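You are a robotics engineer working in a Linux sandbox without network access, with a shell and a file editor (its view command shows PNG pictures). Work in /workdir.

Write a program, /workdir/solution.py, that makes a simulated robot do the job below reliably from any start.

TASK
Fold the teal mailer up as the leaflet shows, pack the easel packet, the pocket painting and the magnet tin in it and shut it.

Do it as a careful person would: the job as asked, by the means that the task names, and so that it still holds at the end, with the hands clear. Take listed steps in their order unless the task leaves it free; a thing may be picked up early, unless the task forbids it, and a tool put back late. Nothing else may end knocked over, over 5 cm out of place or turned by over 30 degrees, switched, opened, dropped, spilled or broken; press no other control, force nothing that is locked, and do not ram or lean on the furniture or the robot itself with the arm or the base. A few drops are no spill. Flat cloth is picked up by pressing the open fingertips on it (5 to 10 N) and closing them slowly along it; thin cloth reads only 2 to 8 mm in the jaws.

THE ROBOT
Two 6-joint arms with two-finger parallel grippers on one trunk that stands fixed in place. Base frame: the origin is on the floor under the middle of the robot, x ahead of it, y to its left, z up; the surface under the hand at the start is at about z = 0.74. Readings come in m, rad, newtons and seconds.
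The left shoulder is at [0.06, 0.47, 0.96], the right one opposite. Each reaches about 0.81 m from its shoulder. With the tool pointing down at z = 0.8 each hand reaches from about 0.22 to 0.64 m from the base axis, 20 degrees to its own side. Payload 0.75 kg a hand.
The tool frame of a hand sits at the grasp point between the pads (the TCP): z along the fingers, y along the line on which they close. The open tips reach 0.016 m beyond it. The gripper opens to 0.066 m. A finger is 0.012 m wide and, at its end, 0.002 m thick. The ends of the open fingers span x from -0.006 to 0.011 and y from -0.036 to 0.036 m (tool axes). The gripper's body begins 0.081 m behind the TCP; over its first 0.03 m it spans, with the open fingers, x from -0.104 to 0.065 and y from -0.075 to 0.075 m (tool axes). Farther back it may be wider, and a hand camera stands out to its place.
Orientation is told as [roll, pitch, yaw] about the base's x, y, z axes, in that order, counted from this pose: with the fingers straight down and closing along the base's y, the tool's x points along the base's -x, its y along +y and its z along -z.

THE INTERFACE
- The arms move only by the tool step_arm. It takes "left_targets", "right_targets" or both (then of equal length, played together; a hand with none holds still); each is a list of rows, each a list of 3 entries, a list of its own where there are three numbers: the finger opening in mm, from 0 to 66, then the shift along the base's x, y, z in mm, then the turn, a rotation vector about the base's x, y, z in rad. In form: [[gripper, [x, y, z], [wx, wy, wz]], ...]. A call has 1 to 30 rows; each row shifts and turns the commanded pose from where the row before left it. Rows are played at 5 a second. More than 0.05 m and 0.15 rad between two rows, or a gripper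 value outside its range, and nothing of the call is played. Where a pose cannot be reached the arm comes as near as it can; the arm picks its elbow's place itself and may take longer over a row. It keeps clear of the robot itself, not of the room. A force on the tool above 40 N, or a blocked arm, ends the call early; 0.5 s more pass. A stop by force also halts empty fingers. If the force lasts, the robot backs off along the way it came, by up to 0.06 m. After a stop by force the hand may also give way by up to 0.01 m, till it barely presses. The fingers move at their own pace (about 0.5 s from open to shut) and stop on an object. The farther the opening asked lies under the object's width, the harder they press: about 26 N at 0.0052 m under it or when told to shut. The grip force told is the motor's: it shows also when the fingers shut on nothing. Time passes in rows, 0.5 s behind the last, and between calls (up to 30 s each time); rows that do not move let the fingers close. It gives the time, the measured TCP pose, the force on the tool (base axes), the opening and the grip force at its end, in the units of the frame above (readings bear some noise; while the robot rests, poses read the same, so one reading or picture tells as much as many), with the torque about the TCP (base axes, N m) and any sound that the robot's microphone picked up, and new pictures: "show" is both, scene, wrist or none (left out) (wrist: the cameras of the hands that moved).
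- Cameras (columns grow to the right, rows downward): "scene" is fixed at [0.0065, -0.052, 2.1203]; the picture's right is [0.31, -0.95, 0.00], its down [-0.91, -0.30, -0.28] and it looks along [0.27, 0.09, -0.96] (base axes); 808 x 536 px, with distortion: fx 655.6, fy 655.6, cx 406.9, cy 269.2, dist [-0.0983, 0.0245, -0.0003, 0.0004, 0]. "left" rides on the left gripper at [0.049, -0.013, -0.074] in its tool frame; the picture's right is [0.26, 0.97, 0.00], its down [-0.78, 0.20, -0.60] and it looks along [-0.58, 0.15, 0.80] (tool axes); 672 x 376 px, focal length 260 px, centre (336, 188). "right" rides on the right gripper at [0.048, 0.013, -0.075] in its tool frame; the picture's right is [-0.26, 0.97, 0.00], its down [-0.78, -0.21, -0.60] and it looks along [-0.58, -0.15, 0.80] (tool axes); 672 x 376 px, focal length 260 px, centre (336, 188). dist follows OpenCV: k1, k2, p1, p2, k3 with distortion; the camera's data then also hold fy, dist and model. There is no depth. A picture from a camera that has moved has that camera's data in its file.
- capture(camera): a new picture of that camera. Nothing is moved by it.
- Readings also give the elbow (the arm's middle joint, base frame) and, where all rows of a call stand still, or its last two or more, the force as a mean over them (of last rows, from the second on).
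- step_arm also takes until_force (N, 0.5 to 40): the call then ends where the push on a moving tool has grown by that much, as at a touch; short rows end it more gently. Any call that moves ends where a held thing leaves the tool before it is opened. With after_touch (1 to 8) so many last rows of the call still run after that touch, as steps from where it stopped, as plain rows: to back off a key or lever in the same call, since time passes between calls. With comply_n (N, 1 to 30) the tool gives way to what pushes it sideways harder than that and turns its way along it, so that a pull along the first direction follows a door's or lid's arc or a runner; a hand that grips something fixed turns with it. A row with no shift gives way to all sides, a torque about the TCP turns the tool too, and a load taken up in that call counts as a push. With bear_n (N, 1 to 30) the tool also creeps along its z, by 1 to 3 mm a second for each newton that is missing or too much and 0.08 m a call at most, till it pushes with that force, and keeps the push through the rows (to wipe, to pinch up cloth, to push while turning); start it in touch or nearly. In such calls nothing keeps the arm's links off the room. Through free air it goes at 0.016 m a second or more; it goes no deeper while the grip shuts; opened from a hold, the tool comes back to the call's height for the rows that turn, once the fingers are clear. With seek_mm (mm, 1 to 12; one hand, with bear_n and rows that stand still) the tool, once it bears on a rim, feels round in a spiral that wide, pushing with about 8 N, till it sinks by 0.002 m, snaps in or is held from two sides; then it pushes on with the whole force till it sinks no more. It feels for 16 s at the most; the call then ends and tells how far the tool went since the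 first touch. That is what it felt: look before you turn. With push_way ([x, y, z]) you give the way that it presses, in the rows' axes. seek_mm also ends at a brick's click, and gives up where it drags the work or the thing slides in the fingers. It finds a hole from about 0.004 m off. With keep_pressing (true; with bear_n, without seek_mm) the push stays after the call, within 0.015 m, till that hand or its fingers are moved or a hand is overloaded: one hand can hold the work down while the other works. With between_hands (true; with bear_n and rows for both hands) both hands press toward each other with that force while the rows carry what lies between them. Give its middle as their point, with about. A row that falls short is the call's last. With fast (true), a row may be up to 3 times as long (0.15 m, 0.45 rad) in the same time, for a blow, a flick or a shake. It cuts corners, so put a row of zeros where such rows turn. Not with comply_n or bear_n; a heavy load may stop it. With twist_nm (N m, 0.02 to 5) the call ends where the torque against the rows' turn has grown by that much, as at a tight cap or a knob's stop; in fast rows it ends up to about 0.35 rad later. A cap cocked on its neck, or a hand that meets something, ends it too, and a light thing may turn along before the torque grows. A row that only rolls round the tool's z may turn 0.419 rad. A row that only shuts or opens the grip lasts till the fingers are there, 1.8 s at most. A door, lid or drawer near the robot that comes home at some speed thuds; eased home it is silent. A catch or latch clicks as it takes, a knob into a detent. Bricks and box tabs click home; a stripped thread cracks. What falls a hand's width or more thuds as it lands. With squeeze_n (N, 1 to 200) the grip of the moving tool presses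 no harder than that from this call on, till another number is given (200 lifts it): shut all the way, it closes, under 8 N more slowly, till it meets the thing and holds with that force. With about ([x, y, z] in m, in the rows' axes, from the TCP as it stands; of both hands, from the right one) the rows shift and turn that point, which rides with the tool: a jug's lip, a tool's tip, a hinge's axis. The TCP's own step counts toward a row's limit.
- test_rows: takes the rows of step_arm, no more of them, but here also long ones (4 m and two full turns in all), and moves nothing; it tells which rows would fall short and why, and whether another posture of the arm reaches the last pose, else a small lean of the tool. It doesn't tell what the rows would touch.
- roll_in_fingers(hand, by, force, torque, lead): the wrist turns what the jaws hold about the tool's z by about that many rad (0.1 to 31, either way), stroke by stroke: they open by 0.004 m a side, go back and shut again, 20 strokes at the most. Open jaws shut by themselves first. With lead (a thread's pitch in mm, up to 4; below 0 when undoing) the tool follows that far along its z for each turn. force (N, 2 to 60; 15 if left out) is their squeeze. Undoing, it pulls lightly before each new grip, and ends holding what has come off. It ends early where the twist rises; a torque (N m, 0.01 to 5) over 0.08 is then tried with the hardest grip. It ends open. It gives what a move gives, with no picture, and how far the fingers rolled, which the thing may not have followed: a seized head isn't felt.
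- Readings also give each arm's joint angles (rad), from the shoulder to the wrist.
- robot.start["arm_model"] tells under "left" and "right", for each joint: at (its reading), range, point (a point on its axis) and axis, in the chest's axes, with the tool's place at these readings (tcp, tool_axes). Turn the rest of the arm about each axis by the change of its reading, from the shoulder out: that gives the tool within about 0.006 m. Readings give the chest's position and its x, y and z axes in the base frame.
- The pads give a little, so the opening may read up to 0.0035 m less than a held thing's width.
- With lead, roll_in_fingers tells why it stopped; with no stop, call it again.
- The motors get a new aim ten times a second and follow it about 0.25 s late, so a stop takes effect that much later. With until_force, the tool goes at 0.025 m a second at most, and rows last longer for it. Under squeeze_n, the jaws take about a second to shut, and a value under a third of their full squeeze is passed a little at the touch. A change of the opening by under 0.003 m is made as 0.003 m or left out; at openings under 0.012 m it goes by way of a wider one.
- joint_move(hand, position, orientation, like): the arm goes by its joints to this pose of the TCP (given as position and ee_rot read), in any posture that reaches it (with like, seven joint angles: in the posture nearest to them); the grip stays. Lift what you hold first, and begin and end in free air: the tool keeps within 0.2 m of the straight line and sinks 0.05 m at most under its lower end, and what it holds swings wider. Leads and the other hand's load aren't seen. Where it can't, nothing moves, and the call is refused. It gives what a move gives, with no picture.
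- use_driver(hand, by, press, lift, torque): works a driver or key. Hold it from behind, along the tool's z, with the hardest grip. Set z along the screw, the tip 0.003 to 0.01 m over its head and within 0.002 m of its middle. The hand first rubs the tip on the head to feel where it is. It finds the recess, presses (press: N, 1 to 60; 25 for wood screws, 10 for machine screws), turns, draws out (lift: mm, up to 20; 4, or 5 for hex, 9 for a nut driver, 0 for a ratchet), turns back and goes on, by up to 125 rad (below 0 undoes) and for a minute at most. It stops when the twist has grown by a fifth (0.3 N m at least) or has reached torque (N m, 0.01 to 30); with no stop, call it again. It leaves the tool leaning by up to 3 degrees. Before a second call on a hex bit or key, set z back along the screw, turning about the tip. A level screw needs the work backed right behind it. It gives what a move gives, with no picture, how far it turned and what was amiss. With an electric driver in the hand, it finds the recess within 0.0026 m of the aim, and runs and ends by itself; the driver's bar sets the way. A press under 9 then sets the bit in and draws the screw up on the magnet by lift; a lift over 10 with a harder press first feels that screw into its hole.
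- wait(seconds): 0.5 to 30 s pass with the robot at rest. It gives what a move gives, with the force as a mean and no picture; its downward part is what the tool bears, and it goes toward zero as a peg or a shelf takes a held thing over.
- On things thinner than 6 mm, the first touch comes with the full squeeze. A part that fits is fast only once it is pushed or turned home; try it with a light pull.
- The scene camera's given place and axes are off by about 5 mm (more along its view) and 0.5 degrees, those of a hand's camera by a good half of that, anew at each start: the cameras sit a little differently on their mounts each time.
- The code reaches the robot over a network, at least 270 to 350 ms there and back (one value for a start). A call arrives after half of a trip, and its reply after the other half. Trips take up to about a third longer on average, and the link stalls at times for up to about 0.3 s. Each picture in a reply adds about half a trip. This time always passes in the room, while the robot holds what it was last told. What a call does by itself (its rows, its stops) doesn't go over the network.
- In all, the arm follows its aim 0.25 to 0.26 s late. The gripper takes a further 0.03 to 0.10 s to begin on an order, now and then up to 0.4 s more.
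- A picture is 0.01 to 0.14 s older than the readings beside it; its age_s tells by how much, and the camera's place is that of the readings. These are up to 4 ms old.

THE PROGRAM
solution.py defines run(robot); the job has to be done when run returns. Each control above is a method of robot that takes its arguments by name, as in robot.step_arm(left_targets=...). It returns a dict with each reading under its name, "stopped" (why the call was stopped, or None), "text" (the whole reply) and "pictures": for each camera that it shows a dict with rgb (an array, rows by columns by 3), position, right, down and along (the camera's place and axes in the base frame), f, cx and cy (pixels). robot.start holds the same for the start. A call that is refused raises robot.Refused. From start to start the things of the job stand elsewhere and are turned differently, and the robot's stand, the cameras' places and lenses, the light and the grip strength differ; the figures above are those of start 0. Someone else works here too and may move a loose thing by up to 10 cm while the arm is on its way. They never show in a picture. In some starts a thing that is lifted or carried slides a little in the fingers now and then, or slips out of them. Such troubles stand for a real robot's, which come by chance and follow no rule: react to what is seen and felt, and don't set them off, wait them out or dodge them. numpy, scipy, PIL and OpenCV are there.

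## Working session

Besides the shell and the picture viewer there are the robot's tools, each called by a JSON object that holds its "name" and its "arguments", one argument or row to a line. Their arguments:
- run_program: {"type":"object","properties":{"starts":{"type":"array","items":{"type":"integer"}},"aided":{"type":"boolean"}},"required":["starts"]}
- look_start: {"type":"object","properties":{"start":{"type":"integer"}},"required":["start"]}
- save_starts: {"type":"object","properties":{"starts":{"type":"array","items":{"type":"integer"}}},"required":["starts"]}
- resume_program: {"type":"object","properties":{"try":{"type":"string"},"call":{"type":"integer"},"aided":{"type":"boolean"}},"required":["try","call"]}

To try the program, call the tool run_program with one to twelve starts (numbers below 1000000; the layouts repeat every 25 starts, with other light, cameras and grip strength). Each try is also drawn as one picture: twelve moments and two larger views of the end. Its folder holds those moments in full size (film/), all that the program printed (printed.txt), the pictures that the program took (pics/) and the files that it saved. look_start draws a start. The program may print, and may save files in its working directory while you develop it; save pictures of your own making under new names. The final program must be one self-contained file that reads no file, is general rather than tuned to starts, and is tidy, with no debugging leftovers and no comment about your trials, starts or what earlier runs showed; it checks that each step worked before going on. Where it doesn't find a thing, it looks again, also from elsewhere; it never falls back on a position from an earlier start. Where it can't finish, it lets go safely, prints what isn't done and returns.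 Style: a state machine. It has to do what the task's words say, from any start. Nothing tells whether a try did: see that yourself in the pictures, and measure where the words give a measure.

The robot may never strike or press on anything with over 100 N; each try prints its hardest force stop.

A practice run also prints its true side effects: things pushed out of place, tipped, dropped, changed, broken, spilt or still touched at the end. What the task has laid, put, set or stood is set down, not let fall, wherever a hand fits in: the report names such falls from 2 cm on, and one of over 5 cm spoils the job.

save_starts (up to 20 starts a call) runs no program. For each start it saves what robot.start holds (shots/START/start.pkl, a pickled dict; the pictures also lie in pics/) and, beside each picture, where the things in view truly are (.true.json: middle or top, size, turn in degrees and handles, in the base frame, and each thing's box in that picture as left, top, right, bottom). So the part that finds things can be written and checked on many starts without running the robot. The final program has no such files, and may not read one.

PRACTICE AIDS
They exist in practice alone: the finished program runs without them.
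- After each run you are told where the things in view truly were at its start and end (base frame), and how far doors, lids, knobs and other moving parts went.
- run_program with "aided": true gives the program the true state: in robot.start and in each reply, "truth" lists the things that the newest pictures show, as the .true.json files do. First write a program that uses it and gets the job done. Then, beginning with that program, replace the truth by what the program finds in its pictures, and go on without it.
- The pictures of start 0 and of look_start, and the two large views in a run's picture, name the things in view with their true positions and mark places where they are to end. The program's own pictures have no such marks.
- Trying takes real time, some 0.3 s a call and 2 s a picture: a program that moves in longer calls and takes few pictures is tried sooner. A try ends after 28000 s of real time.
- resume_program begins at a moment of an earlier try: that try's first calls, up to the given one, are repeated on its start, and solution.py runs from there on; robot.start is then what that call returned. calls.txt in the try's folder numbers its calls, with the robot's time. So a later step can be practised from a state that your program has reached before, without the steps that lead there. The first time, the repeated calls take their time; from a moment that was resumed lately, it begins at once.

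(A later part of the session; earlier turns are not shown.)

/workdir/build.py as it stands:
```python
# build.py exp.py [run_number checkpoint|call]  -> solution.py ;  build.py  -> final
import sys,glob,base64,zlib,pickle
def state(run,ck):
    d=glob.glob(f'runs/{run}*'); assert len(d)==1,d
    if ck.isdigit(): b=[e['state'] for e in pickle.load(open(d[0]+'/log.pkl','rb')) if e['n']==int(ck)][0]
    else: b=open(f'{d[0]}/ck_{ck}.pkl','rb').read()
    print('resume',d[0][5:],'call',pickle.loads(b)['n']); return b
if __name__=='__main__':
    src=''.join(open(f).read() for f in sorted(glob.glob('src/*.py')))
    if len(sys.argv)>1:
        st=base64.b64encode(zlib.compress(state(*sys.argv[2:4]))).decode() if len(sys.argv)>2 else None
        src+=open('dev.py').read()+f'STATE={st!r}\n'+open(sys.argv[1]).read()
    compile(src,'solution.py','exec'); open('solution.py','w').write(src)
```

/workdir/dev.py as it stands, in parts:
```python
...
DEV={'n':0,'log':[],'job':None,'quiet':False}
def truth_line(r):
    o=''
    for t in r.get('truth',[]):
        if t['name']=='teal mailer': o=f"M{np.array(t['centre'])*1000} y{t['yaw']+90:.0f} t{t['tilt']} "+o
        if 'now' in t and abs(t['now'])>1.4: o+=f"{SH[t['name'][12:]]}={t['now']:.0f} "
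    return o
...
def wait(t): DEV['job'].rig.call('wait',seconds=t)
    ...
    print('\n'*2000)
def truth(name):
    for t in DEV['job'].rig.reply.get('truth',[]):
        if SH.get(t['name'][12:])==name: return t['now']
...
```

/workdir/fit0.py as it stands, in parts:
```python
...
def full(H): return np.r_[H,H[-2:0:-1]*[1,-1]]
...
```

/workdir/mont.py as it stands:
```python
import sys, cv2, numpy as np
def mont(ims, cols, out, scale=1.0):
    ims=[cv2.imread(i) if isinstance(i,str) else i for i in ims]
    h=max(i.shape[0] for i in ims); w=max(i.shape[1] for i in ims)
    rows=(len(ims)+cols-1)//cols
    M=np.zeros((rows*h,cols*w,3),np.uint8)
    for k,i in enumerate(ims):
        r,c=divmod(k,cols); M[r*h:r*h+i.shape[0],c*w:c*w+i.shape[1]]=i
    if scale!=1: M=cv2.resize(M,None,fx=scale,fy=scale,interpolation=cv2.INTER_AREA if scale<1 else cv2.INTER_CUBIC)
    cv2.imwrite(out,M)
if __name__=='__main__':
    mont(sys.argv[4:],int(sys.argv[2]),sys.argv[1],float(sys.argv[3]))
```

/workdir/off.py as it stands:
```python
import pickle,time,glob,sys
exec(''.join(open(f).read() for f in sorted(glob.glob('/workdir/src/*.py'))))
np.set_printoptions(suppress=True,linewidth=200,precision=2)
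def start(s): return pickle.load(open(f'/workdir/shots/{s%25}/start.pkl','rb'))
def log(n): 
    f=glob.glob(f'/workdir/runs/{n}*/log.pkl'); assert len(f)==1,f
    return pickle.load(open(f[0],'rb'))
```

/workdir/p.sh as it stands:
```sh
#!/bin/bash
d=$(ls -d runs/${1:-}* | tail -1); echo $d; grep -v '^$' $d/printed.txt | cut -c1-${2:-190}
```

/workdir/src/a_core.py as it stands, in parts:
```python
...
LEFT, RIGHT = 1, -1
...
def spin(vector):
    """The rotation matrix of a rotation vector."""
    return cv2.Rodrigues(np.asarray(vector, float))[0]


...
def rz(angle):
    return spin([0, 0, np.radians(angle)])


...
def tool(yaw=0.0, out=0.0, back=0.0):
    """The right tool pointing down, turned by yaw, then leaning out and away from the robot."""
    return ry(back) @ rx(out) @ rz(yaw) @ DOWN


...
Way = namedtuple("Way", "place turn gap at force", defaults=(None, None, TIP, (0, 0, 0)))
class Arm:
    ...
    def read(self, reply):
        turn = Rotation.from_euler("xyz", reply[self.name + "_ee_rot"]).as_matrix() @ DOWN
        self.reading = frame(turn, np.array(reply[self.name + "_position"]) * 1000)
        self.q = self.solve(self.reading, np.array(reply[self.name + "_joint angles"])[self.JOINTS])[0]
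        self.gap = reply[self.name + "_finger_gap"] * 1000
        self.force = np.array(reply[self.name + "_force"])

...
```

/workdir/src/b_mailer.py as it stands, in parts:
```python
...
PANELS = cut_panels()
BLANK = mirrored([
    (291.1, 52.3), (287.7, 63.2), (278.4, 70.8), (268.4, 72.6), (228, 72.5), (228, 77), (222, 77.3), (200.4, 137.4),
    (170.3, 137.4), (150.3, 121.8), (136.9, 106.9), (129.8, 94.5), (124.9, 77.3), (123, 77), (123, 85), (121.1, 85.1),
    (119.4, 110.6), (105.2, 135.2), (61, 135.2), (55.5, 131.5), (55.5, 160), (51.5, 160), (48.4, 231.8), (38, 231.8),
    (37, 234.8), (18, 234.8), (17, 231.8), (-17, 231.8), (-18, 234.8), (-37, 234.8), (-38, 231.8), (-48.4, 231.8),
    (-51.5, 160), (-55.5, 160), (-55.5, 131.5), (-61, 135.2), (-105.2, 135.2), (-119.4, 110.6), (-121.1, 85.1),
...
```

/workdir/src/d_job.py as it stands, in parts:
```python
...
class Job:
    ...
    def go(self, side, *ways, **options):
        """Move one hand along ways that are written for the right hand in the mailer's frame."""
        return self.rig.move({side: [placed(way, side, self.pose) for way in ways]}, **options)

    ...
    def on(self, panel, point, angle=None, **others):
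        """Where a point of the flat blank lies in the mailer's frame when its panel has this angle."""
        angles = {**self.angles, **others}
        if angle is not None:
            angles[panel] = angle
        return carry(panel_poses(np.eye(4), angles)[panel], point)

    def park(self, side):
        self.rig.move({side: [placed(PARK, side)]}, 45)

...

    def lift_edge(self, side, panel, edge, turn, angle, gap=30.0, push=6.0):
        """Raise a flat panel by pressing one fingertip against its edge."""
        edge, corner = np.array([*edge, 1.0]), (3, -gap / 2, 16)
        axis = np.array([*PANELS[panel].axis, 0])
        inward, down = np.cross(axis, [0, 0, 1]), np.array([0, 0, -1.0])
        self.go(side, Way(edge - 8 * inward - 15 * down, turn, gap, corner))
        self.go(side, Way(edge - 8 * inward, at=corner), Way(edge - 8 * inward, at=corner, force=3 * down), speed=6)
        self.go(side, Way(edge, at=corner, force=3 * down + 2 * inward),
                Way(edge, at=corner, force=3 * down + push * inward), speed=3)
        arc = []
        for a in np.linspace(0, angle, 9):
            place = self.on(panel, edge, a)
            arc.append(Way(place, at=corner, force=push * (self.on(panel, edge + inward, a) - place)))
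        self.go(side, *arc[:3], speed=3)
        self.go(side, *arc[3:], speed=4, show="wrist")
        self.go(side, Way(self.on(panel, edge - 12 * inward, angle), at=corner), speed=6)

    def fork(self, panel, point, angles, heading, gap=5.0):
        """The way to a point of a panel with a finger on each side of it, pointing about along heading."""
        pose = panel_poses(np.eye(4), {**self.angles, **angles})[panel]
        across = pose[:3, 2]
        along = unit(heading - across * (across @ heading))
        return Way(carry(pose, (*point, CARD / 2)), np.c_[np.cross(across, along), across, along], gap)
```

{"name": "resume_program", "arguments": {
  "try": "014_start22",
  "call": 18,
  "aided": true
}}

```text
start 22: the program ran to its end; ended at 201 s after 95 calls; force stops 0; side effects: order box back is still touched; picture: runs/019_start22/film.png
truly, at the start (base frame, m): teal mailer middle [0.333, -0.018, 0.75], turned -90.0 degrees; easel packet middle [0.39, -0.38, 0.757], turned 93.0 degrees; teal mailer inside top [0.337, -0.018, 0.752], turned -90.0 degrees; pocket painting middle [0.419, 0.272, 0.757], turned -141.0 degrees; magnet tin middle [0.556, 0.252, 0.757], turned -159.0 degrees; teal mailer right wall top middle [0.334, -0.179, 0.75], turned to -0.0 degrees (shut 90.0, open 0.0); teal mailer right outer wall middle [0.334, -0.141, 0.75], turned to 0.0 degrees (shut 90.0, open 0.0); teal mailer right inner wall middle [0.335, -0.216, 0.75], turned to -0.0 degrees (shut 90.0, open 0.0); teal mailer right back ear middle [0.421, -0.126, 0.75], turned to 0.0 degrees (shut 90.0, open 0.0); teal mailer right front ear middle [0.247, -0.128, 0.75], turned to -0.0 degrees (shut 90.0, open 0.0); teal mailer right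 lid wing middle [0.509, -0.119, 0.75], turned to 0.0 degrees (shut 90.0, open 0.0); teal mailer back wall middle [0.422, -0.017, 0.75], turned to -0.0 degrees (shut 90.0, open 0.0); packing board middle [0.413, -0.017, 0.744], turned -90.0 degrees; teal mailer left inner wall middle [0.331, 0.18, 0.75], turned to -0.0 degrees (shut 90.0, open 0.0); teal mailer left wall top middle [0.332, 0.143, 0.75], turned to -0.0 degrees (shut 90.0, open 0.0); teal mailer left outer wall middle [0.332, 0.105, 0.75], turned to 0.0 degrees (shut 90.0, open 0.0)
truly, at the end (base frame, m): teal mailer middle [0.335, -0.017, 0.751], turned -90.0 degrees; easel packet middle [0.391, -0.379, 0.757], turned 93.0 degrees; teal mailer inside top [0.339, -0.017, 0.752], turned -90.0 degrees; pocket painting middle [0.419, 0.272, 0.757], turned -141.0 degrees; magnet tin middle [0.556, 0.252, 0.757], turned -159.0 degrees; teal mailer right back ear middle [0.422, -0.126, 0.75], turned to 0.0 degrees (shut 90.0, open 0.0); teal mailer back wall middle [0.424, -0.017, 0.75], turned to 0.0 degrees (shut 90.0, open 0.0); packing board middle [0.414, -0.017, 0.744], turned -90.0 degrees; teal mailer left back ear middle [0.422, 0.092, 0.751], turned to 0.0 degrees (shut 90.0, open 0.0); teal mailer right outer wall middle [0.335, -0.14, 0.751], turned to 0.0 degrees (shut 90.0, open 0.0); teal mailer right wall top middle [0.335, -0.178, 0.751], turned to -0.0 degrees (shut 90.0, open 0.0); teal mailer lid middle [0.51, -0.017, 0.75], turned to 0.0 degrees (shut 90.0, open 0.0); teal mailer right lid wing middle [0.51, -0.12, 0.751], turned to 0.0 degrees (shut 90.0, open 0.0); teal mailer left lid wing middle [0.51, 0.085, 0.751], turned to 0.0 degrees (shut 90.0, open 0.0); teal mailer right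 inner wall middle [0.335, -0.216, 0.751], turned to -0.0 degrees (shut 90.0, open 0.0); teal mailer left outer wall middle [0.335, 0.106, 0.751], turned to 0.0 degrees (shut 90.0, open 0.0)
truly, parts that move: teal mailer right wall top turns from 90 (shut) to 0 (open) degrees: -0 at the start, -0 to -0 on the way, -0 at the end; teal mailer right outer wall turns from 90 (shut) to 0 (open) degrees: 0 at the start, 0 to 0 on the way, 0 at the end; teal mailer right inner wall turns from 90 (shut) to 0 (open) degrees: -0 at the start, -0 to -0 on the way, -0 at the end; teal mailer right back ear turns from 90 (shut) to 0 (open) degrees: 0 at the start, 0 to 11.9 on the way, 0 at the end; teal mailer right front ear turns from 90 (shut) to 0 (open) degrees: -0 at the start, -0 to -0 on the way, -0 at the end; teal mailer right lid wing turns from 90 (shut) to 0 (open) degrees: 0 at the start, 0 to 0 on the way, 0 at the end; teal mailer back wall turns from 90 (shut) to 0 (open) degrees: -0 at the start, -0 to -0 on the way, 0 at the end; teal mailer left inner wall turns from 90 (shut) to 0 (open) degrees: -0 at the start, -0 to -0 on the way, -0 at the end
1
(15, 30, 11, 80) rest 0.0 z0 1.3 [  81.7 -134.4    1.9] | 1.0 d0.0 x82 g2.2 | 5.1 d0.2 x82 g1.9 | 8.3 d-0.0 x82 g1.8 | 9.2 d-0.0 x82 g1.9
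(5, 30, 6, 80) rest -0.0 z0 1.2 [  82.  -135.     1.2] | 1.5 d-0.3 x82 g1.2 | 4.7 d-0.1 x82 g1.2 | 8.9 d-0.2 x82 g0.8 | 10.0 d-0.5 x82 g1.0
(5, 30, 11, 80) rest -0.0 z0 0.8 [  80.9 -133.8    1.5] | 0.0 d0.1 x81 g2.0 | 1.8 d-0.2 x81 g2.1 | 7.9 d-0.2 x81 g1.8 | 9.4 d-0.2 x81 g1.8
(-3, 30, 6, 80) rest -0.0 z0 5.2 [  82.9 -129.     5.2] | 0.0 d5.0 x71 g0.0 OFF
```

```bash
cd /workdir && ./p.sh
```

```text
runs/019_start22
(45, 30, 6, 80) rest 0.0 z0 2.1 [  86.5 -135.9    2.6] | 0.0 d1.1 x81 g0.8 | 2.8 d1.9 x78 g0.7 | 4.1 d2.6 x78 g0.7 | 5.1 d2.7 x78 g0.7
(45, 30, 11, 80) rest 0.6 z0 2.3 [  86.3 -135.2    2.7] | 5.8 d0.6 x86 g1.0 | 2.5 d1.4 x79 g1.1 | 3.4 d2.6 x78 g1.2 | 6.9 d2.5 x78 g0.9
(30, 30, 6, 80) rest 0.1 z0 2.0 [  84.8 -135.6    2.3] | 1.6 d0.7 x85 g1.1 | 5.0 d0.7 x84 g1.0 | 9.7 d0.5 x84 g0.9 | 10.5 d0.5 x84 g1.0
(30, 30, 6, 70) rest 0.0 z0 1.8 [  74.1 -135.1    2.2] | 1.7 d0.4 x74 g1.1 | 4.2 d0.6 x74 g1.1 | 9.8 d0.4 x74 g1.1 | 10.8 d0.5 x74 g1.1
(30, 30, 6, 92) rest 0.0 z0 1.7 [  96.  -135.4    2.1] | 2.0 d0.6 x96 g1.0 | 6.1 d0.5 x96 g1.2 | 9.5 d0.3 x96 g1.0 | 10.3 d0.5 x96 g1.1
(30, 30, 11, 80) rest 0.0 z0 1.9 [  84.4 -134.7    2.3] | 1.0 d0.7 x84 g1.8 | 6.0 d0.8 x84 g1.7 | 10.4 d0.5 x84 g1.5 | 11.9 d0.5 x84 g1.5
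(30, 66, 6, 80) rest 0.0 z0 1.9 [  85.1 -135.2    2. ] | 3.9 d0.7 x85 g0.0 | 7.5 d0.6 x85 g0.0 | 0.0 d10.7 x80 g0.0 | 0.0 d12.3 x70 g0.0 OFF
(30, 0, 6, 80) rest 0.0 z0 1.5 [  84.9 -136.4    1.4] | 1.5 d0.1 x84 g0.0 | 4.7 d0.1 x84 g0.0 | 0.8 d10.8 x72 g0.0 OFF
(15, 30, 3.5, 80) rest 0.8 z0 1.4 [  81.8 -135.4    1.4] | 1.8 d-0.6 x82 g0.8 | 5.8 d-0.6 x82 g0.7 | 9.5 d-0.7 x82 g0.6 | 10.2 d-0.4 x82 g0.7
(15, 30, 6, 80) rest 0.0 z0 1.1 [  82.1 -135.     1.7] | 2.8 d0.1 x82 g1.4 | 5.3 d0.2 x82 g1.2 | 8.7 d0.1 x82 g1.0 | 9.6 d0.1 x82 g1.1
(15, 30, 11, 80) rest 0.0 z0 1.3 [  81.7 -134.4    1.9] | 1.0 d0.0 x82 g2.2 | 5.1 d0.2 x82 g1.9 | 8.3 d-0.0 x82 g1.8 | 9.2 d-0.0 x82 g1.9
(5, 30, 6, 80) rest -0.0 z0 1.2 [  82.  -135.     1.2] | 1.5 d-0.3 x82 g1.2 | 4.7 d-0.1 x82 g1.2 | 8.9 d-0.2 x82 g0.8 | 10.0 d-0.5 x82 g1.0
(5, 30, 11, 80) rest -0.0 z0 0.8 [  80.9 -133.8    1.5] | 0.0 d0.1 x81 g2.0 | 1.8 d-0.2 x81 g2.1 | 7.9 d-0.2 x81 g1.8 | 9.4 d-0.2 x81 g1.8
(-3, 30, 6, 80) rest -0.0 z0 5.2 [  82.9 -129.     5.2] | 0.0 d5.0 x71 g0.0 OFF
```

```bash
cd /workdir
python - <<'E'
s=open('/workdir/src/d_job.py').read()
a=s.index("    def lift_edge"); b=s.index("    def fork")
s=s[:a]+'''    def lift_edge(self, side, panel, edge, turn, angle=40.0, gap=30.0, push=5.5):
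        """Raise a flat panel by pressing one fingertip against its edge."""
        edge, corner = np.array([*edge, 1.0]), (3, -gap / 2, 16)
        axis = np.array([*PANELS[panel].axis, 0])
        inward, down = np.cross(axis, [0, 0, 1]), np.array([0, 0, -1.0])
        self.go(side, Way(edge - 8 * inward - 15 * down, turn, gap, corner))
        self.go(side, Way(edge - 8 * inward, at=corner), Way(edge - 8 * inward, at=corner, force=3 * down), speed=6)
        self.go(side, Way(edge, at=corner, force=3 * down + 2 * inward),
                Way(edge, at=corner, force=3 * down + push * inward), speed=3)
        arc = []
        for a in np.linspace(0, angle, 9):
            place = self.on(panel, edge, a)
            arc.append(Way(place, spin(axis * np.radians(max(0, a - 10) * 0.6)) @ turn, at=corner,
                           force=push * (self.on(panel, edge + inward, a) - place)))
        self.go(side, *arc, speed=5, show="wrist")
        self.go(side, Way(self.on(panel, edge - 12 * inward, angle), gap=60, at=corner), speed=6)

'''+s[b:]
open('/workdir/src/d_job.py','w').write(s)
E
cat > e.py <<'E'
def experiment(job):
    ear='right back ear'
    job.go(RIGHT,Way((85,-160,70),tool(0,12)))
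    job.lift_edge(RIGHT,ear,(82,-135.2),tool(0,12))
    assert truth('RBe')>8
    R=tool(0,40); at=(3,2,16); p=(85,-122,0); c=(3,-20,16)
    job.go(RIGHT,Way((85,-150,30),R,40,c),Way((85,-145,3),at=c),Way((85,-126,3),at=c),*[Way(job.on(ear,(85,-126,0),b),at=c) for b in (15,30,45,60)],speed=8)
    job.go(RIGHT,Way((85,-145,60),at=c),Way((85,-145,10),gap=0),Way(job.on(ear,p,15),at=at),speed=10)
    lo=15; DEV['quiet']=True
    for a,t in ((70,0),(90,0),(90,0),(90,10),(110,0),(130,0),(150,0),(150,10),(170,0)):
        T=lambda b: tool(0,np.interp(b,[60,150],[35,15]))
        if a==110: job.go(LEFT,Way((88,-45,3)),Way((88,-45,40))); job.park(LEFT)
        job.go(RIGHT,*[Way(job.on(ear,p,b),T(b),at=at) for b in np.linspace(lo,a,8)],speed=10)
        s=truth_line(job.rig.reply)
        if t: wait(t)
        lo=.5*a-20
        job.go(RIGHT,Way(job.on(ear,(85,-150,0),a-20),at=at),Way(job.on(ear,(85,-150,0),lo),T(lo),at=at),speed=15)
        print(a,t,s,'->',truth('RBe'))
    wait(20); print(truth('RBe'))
E
python build.py e.py 014 18; python dry.py | grep -v '^$' | head -8
```

```text
resume 014_start22 call 18
19 8 r[  85. -160.   70.] el1.69 wr0.87-1.12 ro0.5 
20 2 r[  82. -129.   19.] el1.64 wr0.77-0.81 ro0.5 
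21 4 r[  82. -129.    4.] el1.64 wr0.73-0.76 ro0.5 
22 4 r[  82. -121.    4.] el1.61 wr0.74-0.74 ro0.5 
23 9 r[  82. -109.   32.] el1.31 wr0.74-1.15 ro0.8 {'hands': 29}
24 3 r[  82. -118.   40.] el1.33 wr1.14-1.15 ro0.8 {'hands': 29}
Traceback (most recent call last):
  File "<string>", line 610, in run
```

{"name": "resume_program", "arguments": {
  "try": "014_start22",
  "call": 18,
  "aided": true
}}

```text
start 22: the program ran to its end; ended at 166 s after 31 calls; force stops 0; side effects: none; picture: runs/020_start22/film.png
truly, at the start (base frame, m): teal mailer middle [0.333, -0.018, 0.75], turned -90.0 degrees; easel packet middle [0.39, -0.38, 0.757], turned 93.0 degrees; teal mailer inside top [0.337, -0.018, 0.752], turned -90.0 degrees; pocket painting middle [0.419, 0.272, 0.757], turned -141.0 degrees; magnet tin middle [0.556, 0.252, 0.757], turned -159.0 degrees; teal mailer right wall top middle [0.334, -0.179, 0.75], turned to -0.0 degrees (shut 90.0, open 0.0); teal mailer right outer wall middle [0.334, -0.141, 0.75], turned to 0.0 degrees (shut 90.0, open 0.0); teal mailer right inner wall middle [0.335, -0.216, 0.75], turned to -0.0 degrees (shut 90.0, open 0.0); teal mailer right back ear middle [0.421, -0.126, 0.75], turned to 0.0 degrees (shut 90.0, open 0.0); teal mailer right front ear middle [0.247, -0.128, 0.75], turned to -0.0 degrees (shut 90.0, open 0.0); teal mailer right lid wing middle [0.509, -0.119, 0.75], turned to 0.0 degrees (shut 90.0, open 0.0); teal mailer back wall middle [0.422, -0.017, 0.75], turned to -0.0 degrees (shut 90.0, open 0.0); packing board middle [0.413, -0.017, 0.744], turned -90.0 degrees; teal mailer left inner wall middle [0.331, 0.18, 0.75], turned to -0.0 degrees (shut 90.0, open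 0.0); teal mailer left wall top middle [0.332, 0.143, 0.75], turned to -0.0 degrees (shut 90.0, open 0.0); teal mailer left outer wall middle [0.332, 0.105, 0.75], turned to 0.0 degrees (shut 90.0, open 0.0)
truly, at the end (base frame, m): teal mailer middle [0.321, 0.053, 0.751], turned -83.0 degrees; easel packet middle [0.39, -0.38, 0.757], turned 93.0 degrees; pocket painting middle [0.419, 0.271, 0.757], turned -141.0 degrees; magnet tin middle [0.556, 0.252, 0.757], turned -159.0 degrees; teal mailer right inner wall middle [0.346, -0.144, 0.751], turned to -0.0 degrees (shut 90.0, open 0.0); teal mailer right wall top middle [0.341, -0.107, 0.751], turned to -0.0 degrees (shut 90.0, open 0.0); teal mailer right back ear middle [0.42, -0.035, 0.769], turned to 51.4 degrees (shut 90.0, open 0.0); teal mailer right outer wall middle [0.336, -0.069, 0.751], turned to -0.0 degrees (shut 90.0, open 0.0); packing board middle [0.413, -0.018, 0.744], turned -90.0 degrees; teal mailer right lid wing middle [0.508, -0.027, 0.751], turned to 0.0 degrees (shut 90.0, open 0.0); teal mailer right front ear middle [0.248, -0.066, 0.751], turned to 0.0 degrees (shut 90.0, open 0.0); teal mailer back wall middle [0.409, 0.064, 0.751], turned to -0.0 degrees (shut 90.0, open 0.0); teal mailer left inner wall middle [0.297, 0.249, 0.751], turned to 0.0 degrees (shut 90.0, open 0.0); teal mailer left wall top middle [0.301, 0.213, 0.751], turned to 0.0 degrees (shut 90.0, open 0.0); teal mailer lid middle [0.495, 0.075, 0.75], turned to 0.0 degrees (shut 90.0, open 0.0); teal mailer left outer wall middle [0.306, 0.175, 0.751], turned to 0.5 degrees (shut 90.0, open 0.0)
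truly, parts that move: teal mailer right wall top turns from 90 (shut) to 0 (open) degrees: -0 at the start, -0 to -0 on the way, -0 at the end; teal mailer right outer wall turns from 90 (shut) to 0 (open) degrees: 0 at the start, 0 to 0 on the way, -0 at the end; teal mailer right inner wall turns from 90 (shut) to 0 (open) degrees: -0 at the start, -0 to -0 on the way, -0 at the end; teal mailer right back ear turns from 90 (shut) to 0 (open) degrees: 0 at the start, 0 to 89.3 on the way, 51.4 at the end; teal mailer right front ear turns from 90 (shut) to 0 (open) degrees: -0 at the start, -0 to -0 on the way, 0 at the end; teal mailer right lid wing turns from 90 (shut) to 0 (open) degrees: 0 at the start, 0 to 0 on the way, 0 at the end; teal mailer back wall turns from 90 (shut) to 0 (open) degrees: -0 at the start, -0 to -0 on the way, -0 at the end; teal mailer left inner wall turns from 90 (shut) to 0 (open) degrees: -0 at the start, -0 to -0 on the way, 0 at the end
    7.7] e[ 2.1 -7.1 -0.6] F[-7. -8.  5.] g0.0 | M[334. -19. 750.] y0 t0 RBe=24  
70 0 M[334. -19. 750.] y0 t0 RBe=69  -> 32.7
90 0 M[334. -19. 750.] y0 t0 RBe=86  -> 41.9
90 0 M[334. -19. 750.] y0 t0 RBe=87  -> 44.5
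90 10 M[334. -19. 750.] y0 t0 RBe=88  -> 51.4
110 0 M[330.  10. 750.] y2 t0 RBe=67  -> 51.4
130 0 M[327.  25. 750.] y4 t0 RBe=57  -> 51.4
150 0 M[323.  41. 750.] y6 t0 RBe=44  -> 49.8
150 10 M[322.  41. 751.] y6 t0 RBe=50  -> 51.0
170 0 M[322.  44. 750.] y6 t0 RBe=51  -> 51.4
51.4
```

```bash
cd /workdir && ./p.sh
```

```text
runs/020_start22
19 t54 r[  87.3 -159.5   69.5] e[ 2.3  0.5 -0.5] F[-3. -3.  2.] g66.0 | M[334. -19. 750.] y0 t0  
20 t55 r[  82.5 -128.7   18.7] e[ 0.5 -0.2 -0.4] F[-3. -3.  2.] g30.0 | M[334. -19. 750.] y0 t0  
21 t57 r[  82.8 -129.2    4.6] e[ 0.8 -0.6  0.4] F[-0. -1. 10.] g30.0 | M[334. -19. 750.] y0 t0  
22 t58 r[  84.  -121.1    4.6] e[ 2.  -0.6  0.5] F[ -4. -10.   6.] g30.8 | M[334. -19. 750.] y0 t0  
23 t61 r[  84.4 -111.8   29.3] e[ 2.4 -3.  -2.5] F[ -4. -10.   4.] g30.8 | M[334. -19. 750.] y0 t0 RBe=36  
24 t63 r[  81.5 -118.4   37.7] e[-0.5 -0.4 -1.8] F[ 5.  5. -2.] g59.8 | M[334. -19. 750.] y0 t0 RBe=13  
25 t68 r[ 86.4 -94.3  47.1] e[ 1.4 -2.9 -2. ] F[ 0. -1. -4.] g40.0 | M[334. -19. 750.] y0 t0 RBe=57  
26 t72 r[  87.1 -129.7    7.7] e[ 2.1 -7.1 -0.6] F[-7. -8.  5.] g0.0 | M[334. -19. 750.] y0 t0 RBe=24  
70 0 M[334. -19. 750.] y0 t0 RBe=69  -> 32.7
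90 0 M[334. -19. 750.] y0 t0 RBe=86  -> 41.9
90 0 M[334. -19. 750.] y0 t0 RBe=87  -> 44.5
90 10 M[334. -19. 750.] y0 t0 RBe=88  -> 51.4
110 0 M[330.  10. 750.] y2 t0 RBe=67  -> 51.4
130 0 M[327.  25. 750.] y4 t0 RBe=57  -> 51.4
150 0 M[323.  41. 750.] y6 t0 RBe=44  -> 49.8
150 10 M[322.  41. 751.] y6 t0 RBe=50  -> 51.0
170 0 M[322.  44. 750.] y6 t0 RBe=51  -> 51.4
51.4
```

```bash
cd /workdir && sed -i 's/^def truth(name):/def truth(name):\n    if DEV.get("dry"): return 50/' dev.py && cat > e.py <<'E'
def experiment(job):
    ear='right back ear'; at=(3,2,16); p=(85,-122,0); DEV['quiet']=True; lo=25
    T=lambda b: tool(0,np.interp(b,[60,150],[35,25]))
    def push(a,t):
        nonlocal lo
        job.go(RIGHT,*[Way(job.on(ear,p,b),T(b),at=at) for b in np.linspace(lo,a,8)],speed=12)
        s=truth_line(job.rig.reply)
        if t: wait(t)
        lo=.5*a-25
        job.go(RIGHT,*[Way(job.on(ear,p,b),T(b),at=at) for b in np.linspace(a,lo,5)],speed=25)
        print(a,t,s,'->',truth('RBe'))
    for a,t in ((90,30),(110,0),(130,0),(130,3),(150,0),(150,3),(150,10),(175,0),(175,10)): push(a,t)
    wait(20); print(truth('RBe'))
    q=(85,-125,2.9); at2=(3,-2,16); R=tool(0,10)
    job.go(RIGHT,Way((85,-115,65),R),Way((85,-55,65)),Way(job.on(ear,q,140),at=at2),speed=15)
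    for a in (90,70,45,20):
        job.go(RIGHT,*[Way(job.on(ear,q,b),at=at2) for b in np.linspace(140,a,6)],speed=20); s=truth('RBe')
        job.go(RIGHT,*[Way(job.on(ear,q,b),at=at2) for b in np.linspace(a,140,6)],speed=20); print('back',s,truth('RBe'))
    job.go(RIGHT,Way((85,-55,65)),Way((85,-140,65)),Way((85,-140,20),T(0)),speed=15); lo=25
    for a,t in ((90,0),(110,0),(130,0)): push(a,t)
E
grep -n wait runs/020*/calls.txt; python build.py e.py 020 35; python dry.py | grep hands | head -3
```

```text
34:34 99.8 s wait
45:45 135.6 s wait
49:49 166.1 s wait
resume 020_start22 call 35
44 8 r[ 85. -55.  20.] el1.54 wr0.64-0.68 ro0.3 {'hands': 30}
45 5 r[  85. -112.   28.] el1.54 wr0.65-0.68 ro-0.2 {'hands': 30}
46 8 r[ 85. -55.  20.] el1.54 wr0.65-0.68 ro0.3 {'hands': 30}
```

{"name": "resume_program", "arguments": {
  "try": "020_start22",
  "call": 35,
  "aided": true
}}

```text
start 22: the program ran to its end; ended at 259 s after 40 calls; force stops 0; side effects: order box back is still touched; picture: runs/021_start22/film.png
truly, at the start (base frame, m): teal mailer middle [0.333, -0.018, 0.75], turned -90.0 degrees; easel packet middle [0.39, -0.38, 0.757], turned 93.0 degrees; teal mailer inside top [0.337, -0.018, 0.752], turned -90.0 degrees; pocket painting middle [0.419, 0.272, 0.757], turned -141.0 degrees; magnet tin middle [0.556, 0.252, 0.757], turned -159.0 degrees; teal mailer right wall top middle [0.334, -0.179, 0.75], turned to -0.0 degrees (shut 90.0, open 0.0); teal mailer right outer wall middle [0.334, -0.141, 0.75], turned to 0.0 degrees (shut 90.0, open 0.0); teal mailer right inner wall middle [0.335, -0.216, 0.75], turned to -0.0 degrees (shut 90.0, open 0.0); teal mailer right back ear middle [0.421, -0.126, 0.75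], turned to 0.0 degrees (shut 90.0, open 0.0); teal mailer right front ear middle [0.247, -0.128, 0.75], turned to -0.0 degrees (shut 90.0, open 0.0); teal mailer right lid wing middle [0.509, -0.119, 0.75], turned to 0.0 degrees (shut 90.0, open 0.0); teal mailer back wall middle [0.422, -0.017, 0.75], turned to -0.0 degrees (shut 90.0, open 0.0); packing board middle [0.413, -0.017, 0.744], turned -90.0 degrees; teal mailer left inner wall middle [0.331, 0.18, 0.75], turned to -0.0 degrees (shut 90.0, open 0.0); teal mailer left wall top middle [0.332, 0.143, 0.75], turned to -0.0 degrees (shut 90.0, open 0.0); teal mailer left outer wall middle [0.332, 0.105, 0.75], turned to 0.0 degrees (shut 90.0, open 0.0)
truly, at the end (base frame, m): teal mailer middle [0.334, -0.02, 0.75], turned -90.0 degrees; easel packet middle [0.391, -0.38, 0.757], turned 93.0 degrees; teal mailer inside top [0.338, -0.02, 0.752], turned -90.0 degrees; pocket painting middle [0.419, 0.271, 0.757], turned -141.0 degrees; magnet tin middle [0.556, 0.251, 0.757], turned -159.0 degrees; teal mailer right back ear middle [0.422, -0.112, 0.773], turned to 72.8 degrees (shut 90.0, open 0.0); teal mailer back wall middle [0.423, -0.02, 0.75], turned to -0.0 degrees (shut 90.0, open 0.0); packing board middle [0.413, -0.018, 0.744], turned -90.0 degrees; teal mailer left back ear middle [0.421, 0.089, 0.751], turned to 0.0 degrees (shut 90.0, open 0.0); teal mailer right outer wall middle [0.335, -0.143, 0.75], turned to -0.0 degrees (shut 90.0, open 0.0); teal mailer right lid wing middle [0.51, -0.122, 0.751], turned to 0.0 degrees (shut 90.0, open 0.0); teal mailer right wall top middle [0.335, -0.181, 0.75], turned to -0.0 degrees (shut 90.0, open 0.0); teal mailer lid middle [0.51, -0.019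, 0.75], turned to 0.0 degrees (shut 90.0, open 0.0); teal mailer left lid wing middle [0.509, 0.083, 0.751], turned to 0.0 degrees (shut 90.0, open 0.0); teal mailer left outer wall middle [0.334, 0.103, 0.75], turned to 0.0 degrees (shut 90.0, open 0.0); teal mailer right inner wall middle [0.336, -0.218, 0.75], turned to 0.0 degrees (shut 90.0, open 0.0)
truly, parts that move: teal mailer right wall top turns from 90 (shut) to 0 (open) degrees: -0 at the start, -0 to -0 on the way, -0 at the end; teal mailer right outer wall turns from 90 (shut) to 0 (open) degrees: 0 at the start, 0 to 0 on the way, -0 at the end; teal mailer right inner wall turns from 90 (shut) to 0 (open) degrees: -0 at the start, -0 to -0 on the way, 0 at the end; teal mailer right back ear turns from 90 (shut) to 0 (open) degrees: 0 at the start, 0 to 172 on the way, 72.8 at the end; teal mailer right front ear turns from 90 (shut) to 0 (open) degrees: -0 at the start, -0 to -0 on the way, -0 at the end; teal mailer right lid wing turns from 90 (shut) to 0 (open) degrees: 0 at the start, 0 to 0 on the way, 0 at the end; teal mailer back wall turns from 90 (shut) to 0 (open) degrees: -0 at the start, -0 to -0 on the way, -0 at the end; teal mailer left inner wall turns from 90 (shut) to 0 (open) degrees: -0 at the start, -0 to -0 on the way, -0 at the end
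 -> 65.7
130 3 M[334. -20. 750.] y0 t0 RBe=130  -> 75.5
150 0 M[334. -20. 750.] y0 t0 RBe=150  -> 81.3
150 3 M[334. -20. 750.] y0 t0 RBe=151  -> 89.1
150 10 M[334. -20. 750.] y0 t0 RBe=151  -> 90.0
175 0 M[334. -20. 750.] y0 t0 RBe=172  -> 95.7
175 10 M[334. -20. 750.] y0 t0 RBe=172  -> 103.9
103.6
back 85.7 85.5
back 71.0 83.6
back 48.3 80.0
back 22.6 52.8
90 0 M[334. -20. 750.] y0 t0 RBe=91  -> 72.7
110 0 M[334. -20. 750.] y0 t0 RBe=112  -> 72.7
130 0 M[334. -20. 750.] y0 t0 RBe=131  -> 73.0
```

```bash
cd /workdir && ./p.sh
```

```text
runs/021_start22
90 30 M[334. -20. 750.] y0 t0 RBe=86  -> 52.4
110 0 M[334. -20. 750.] y0 t0 RBe=108  -> 56.7
130 0 M[334. -20. 750.] y0 t0 RBe=128  -> 65.7
130 3 M[334. -20. 750.] y0 t0 RBe=130  -> 75.5
150 0 M[334. -20. 750.] y0 t0 RBe=150  -> 81.3
150 3 M[334. -20. 750.] y0 t0 RBe=151  -> 89.1
150 10 M[334. -20. 750.] y0 t0 RBe=151  -> 90.0
175 0 M[334. -20. 750.] y0 t0 RBe=172  -> 95.7
175 10 M[334. -20. 750.] y0 t0 RBe=172  -> 103.9
103.6
back 85.7 85.5
back 71.0 83.6
back 48.3 80.0
back 22.6 52.8
90 0 M[334. -20. 750.] y0 t0 RBe=91  -> 72.7
110 0 M[334. -20. 750.] y0 t0 RBe=112  -> 72.7
130 0 M[334. -20. 750.] y0 t0 RBe=131  -> 73.0
```

```bash
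cd /workdir
cat > t3.py <<'E'
from off import *
import json
ims=[]
for s in range(25):
    T={}
    for f in glob.glob(f'shots/{s}/**/*.true.json',recursive=True):
        j=json.load(open(f)); j=j if isinstance(j,list) else j.get('things',j)
        for t in j: T[t['name']]=t
    if s==0: print({k:v for k,v in T.items() if not k.startswith('teal mailer ')})
    im=np.full((170,300,3),255,np.uint8); px=lambda P:np.round(np.c_[150-np.array(P)[:,1]*.27,170-(np.array(P)[:,0]-110)*.27]).astype(np.int32)
    m=T['teal mailer']; c=np.array(m['centre'][:2])*1000; R=rz(m['yaw']+90)[:2,:2]
    cv2.fillPoly(im,[px(np.array([(-145,-410),(-145,410),(305,410),(305,-410)])@R.T+c)],(190,220,240))
    cv2.fillPoly(im,[px(BLANK@R.T+c)],(150,150,30)); cv2.polylines(im,[px(BLANK[BLANK[:,0]<124]+[395,0])],True,(0,0,255))
    for n,(a,b),col in (('easel packet',(50,20),(40,90,140)),('pocket painting',(38,25.5),(200,0,0)),('magnet tin',(25,25),(200,100,255))):
        if n in T: cv2.fillPoly(im,[px(np.array([(a,b),(a,-b),(-a,-b),(-a,b)])@rz(T[n]['yaw'])[:2,:2].T+np.array(T[n]['centre'][:2])*1000)],col)
    cv2.putText(im,str(s),(3,14),0,.5,(0,0,0)); ims.append(im)
from mont import mont
mont(ims,5,'v/a.png')
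E
python t3.py
```

```text
{'teal mailer': {'name': 'teal mailer', 'centre': [0.282, 0.1, 0.75], 'size': [0.176, 0.108, 0.003], 'yaw': -90.0, 'tilt': 0, 'foot_top_z': [0.749, 0.752], 'box': [191, 0, 211, 8]}, 'easel packet': {'name': 'easel packet', 'centre': [0.411, -0.252, 0.757], 'size': [0.1, 0.04, 0.016], 'yaw': 24.0, 'tilt': 0, 'foot_top_z': [0.749, 0.765]}, 'pocket painting': {'name': 'pocket painting', 'centre': [0.386, 0.446, 0.757], 'size': [0.076, 0.051, 0.016], 'yaw': -135.0, 'tilt': 0, 'foot_top_z': [0.749, 0.765], 'box': [387, 85, 447, 158]}, 'magnet tin': {'name': 'magnet tin', 'centre': [0.514, 0.294, 0.757], 'size': [0.054, 0.054, 0.016], 'yaw': -47.0, 'tilt': 0, 'foot_top_z': [0.749, 0.765], 'box': [260, 158, 299, 195]}}
```

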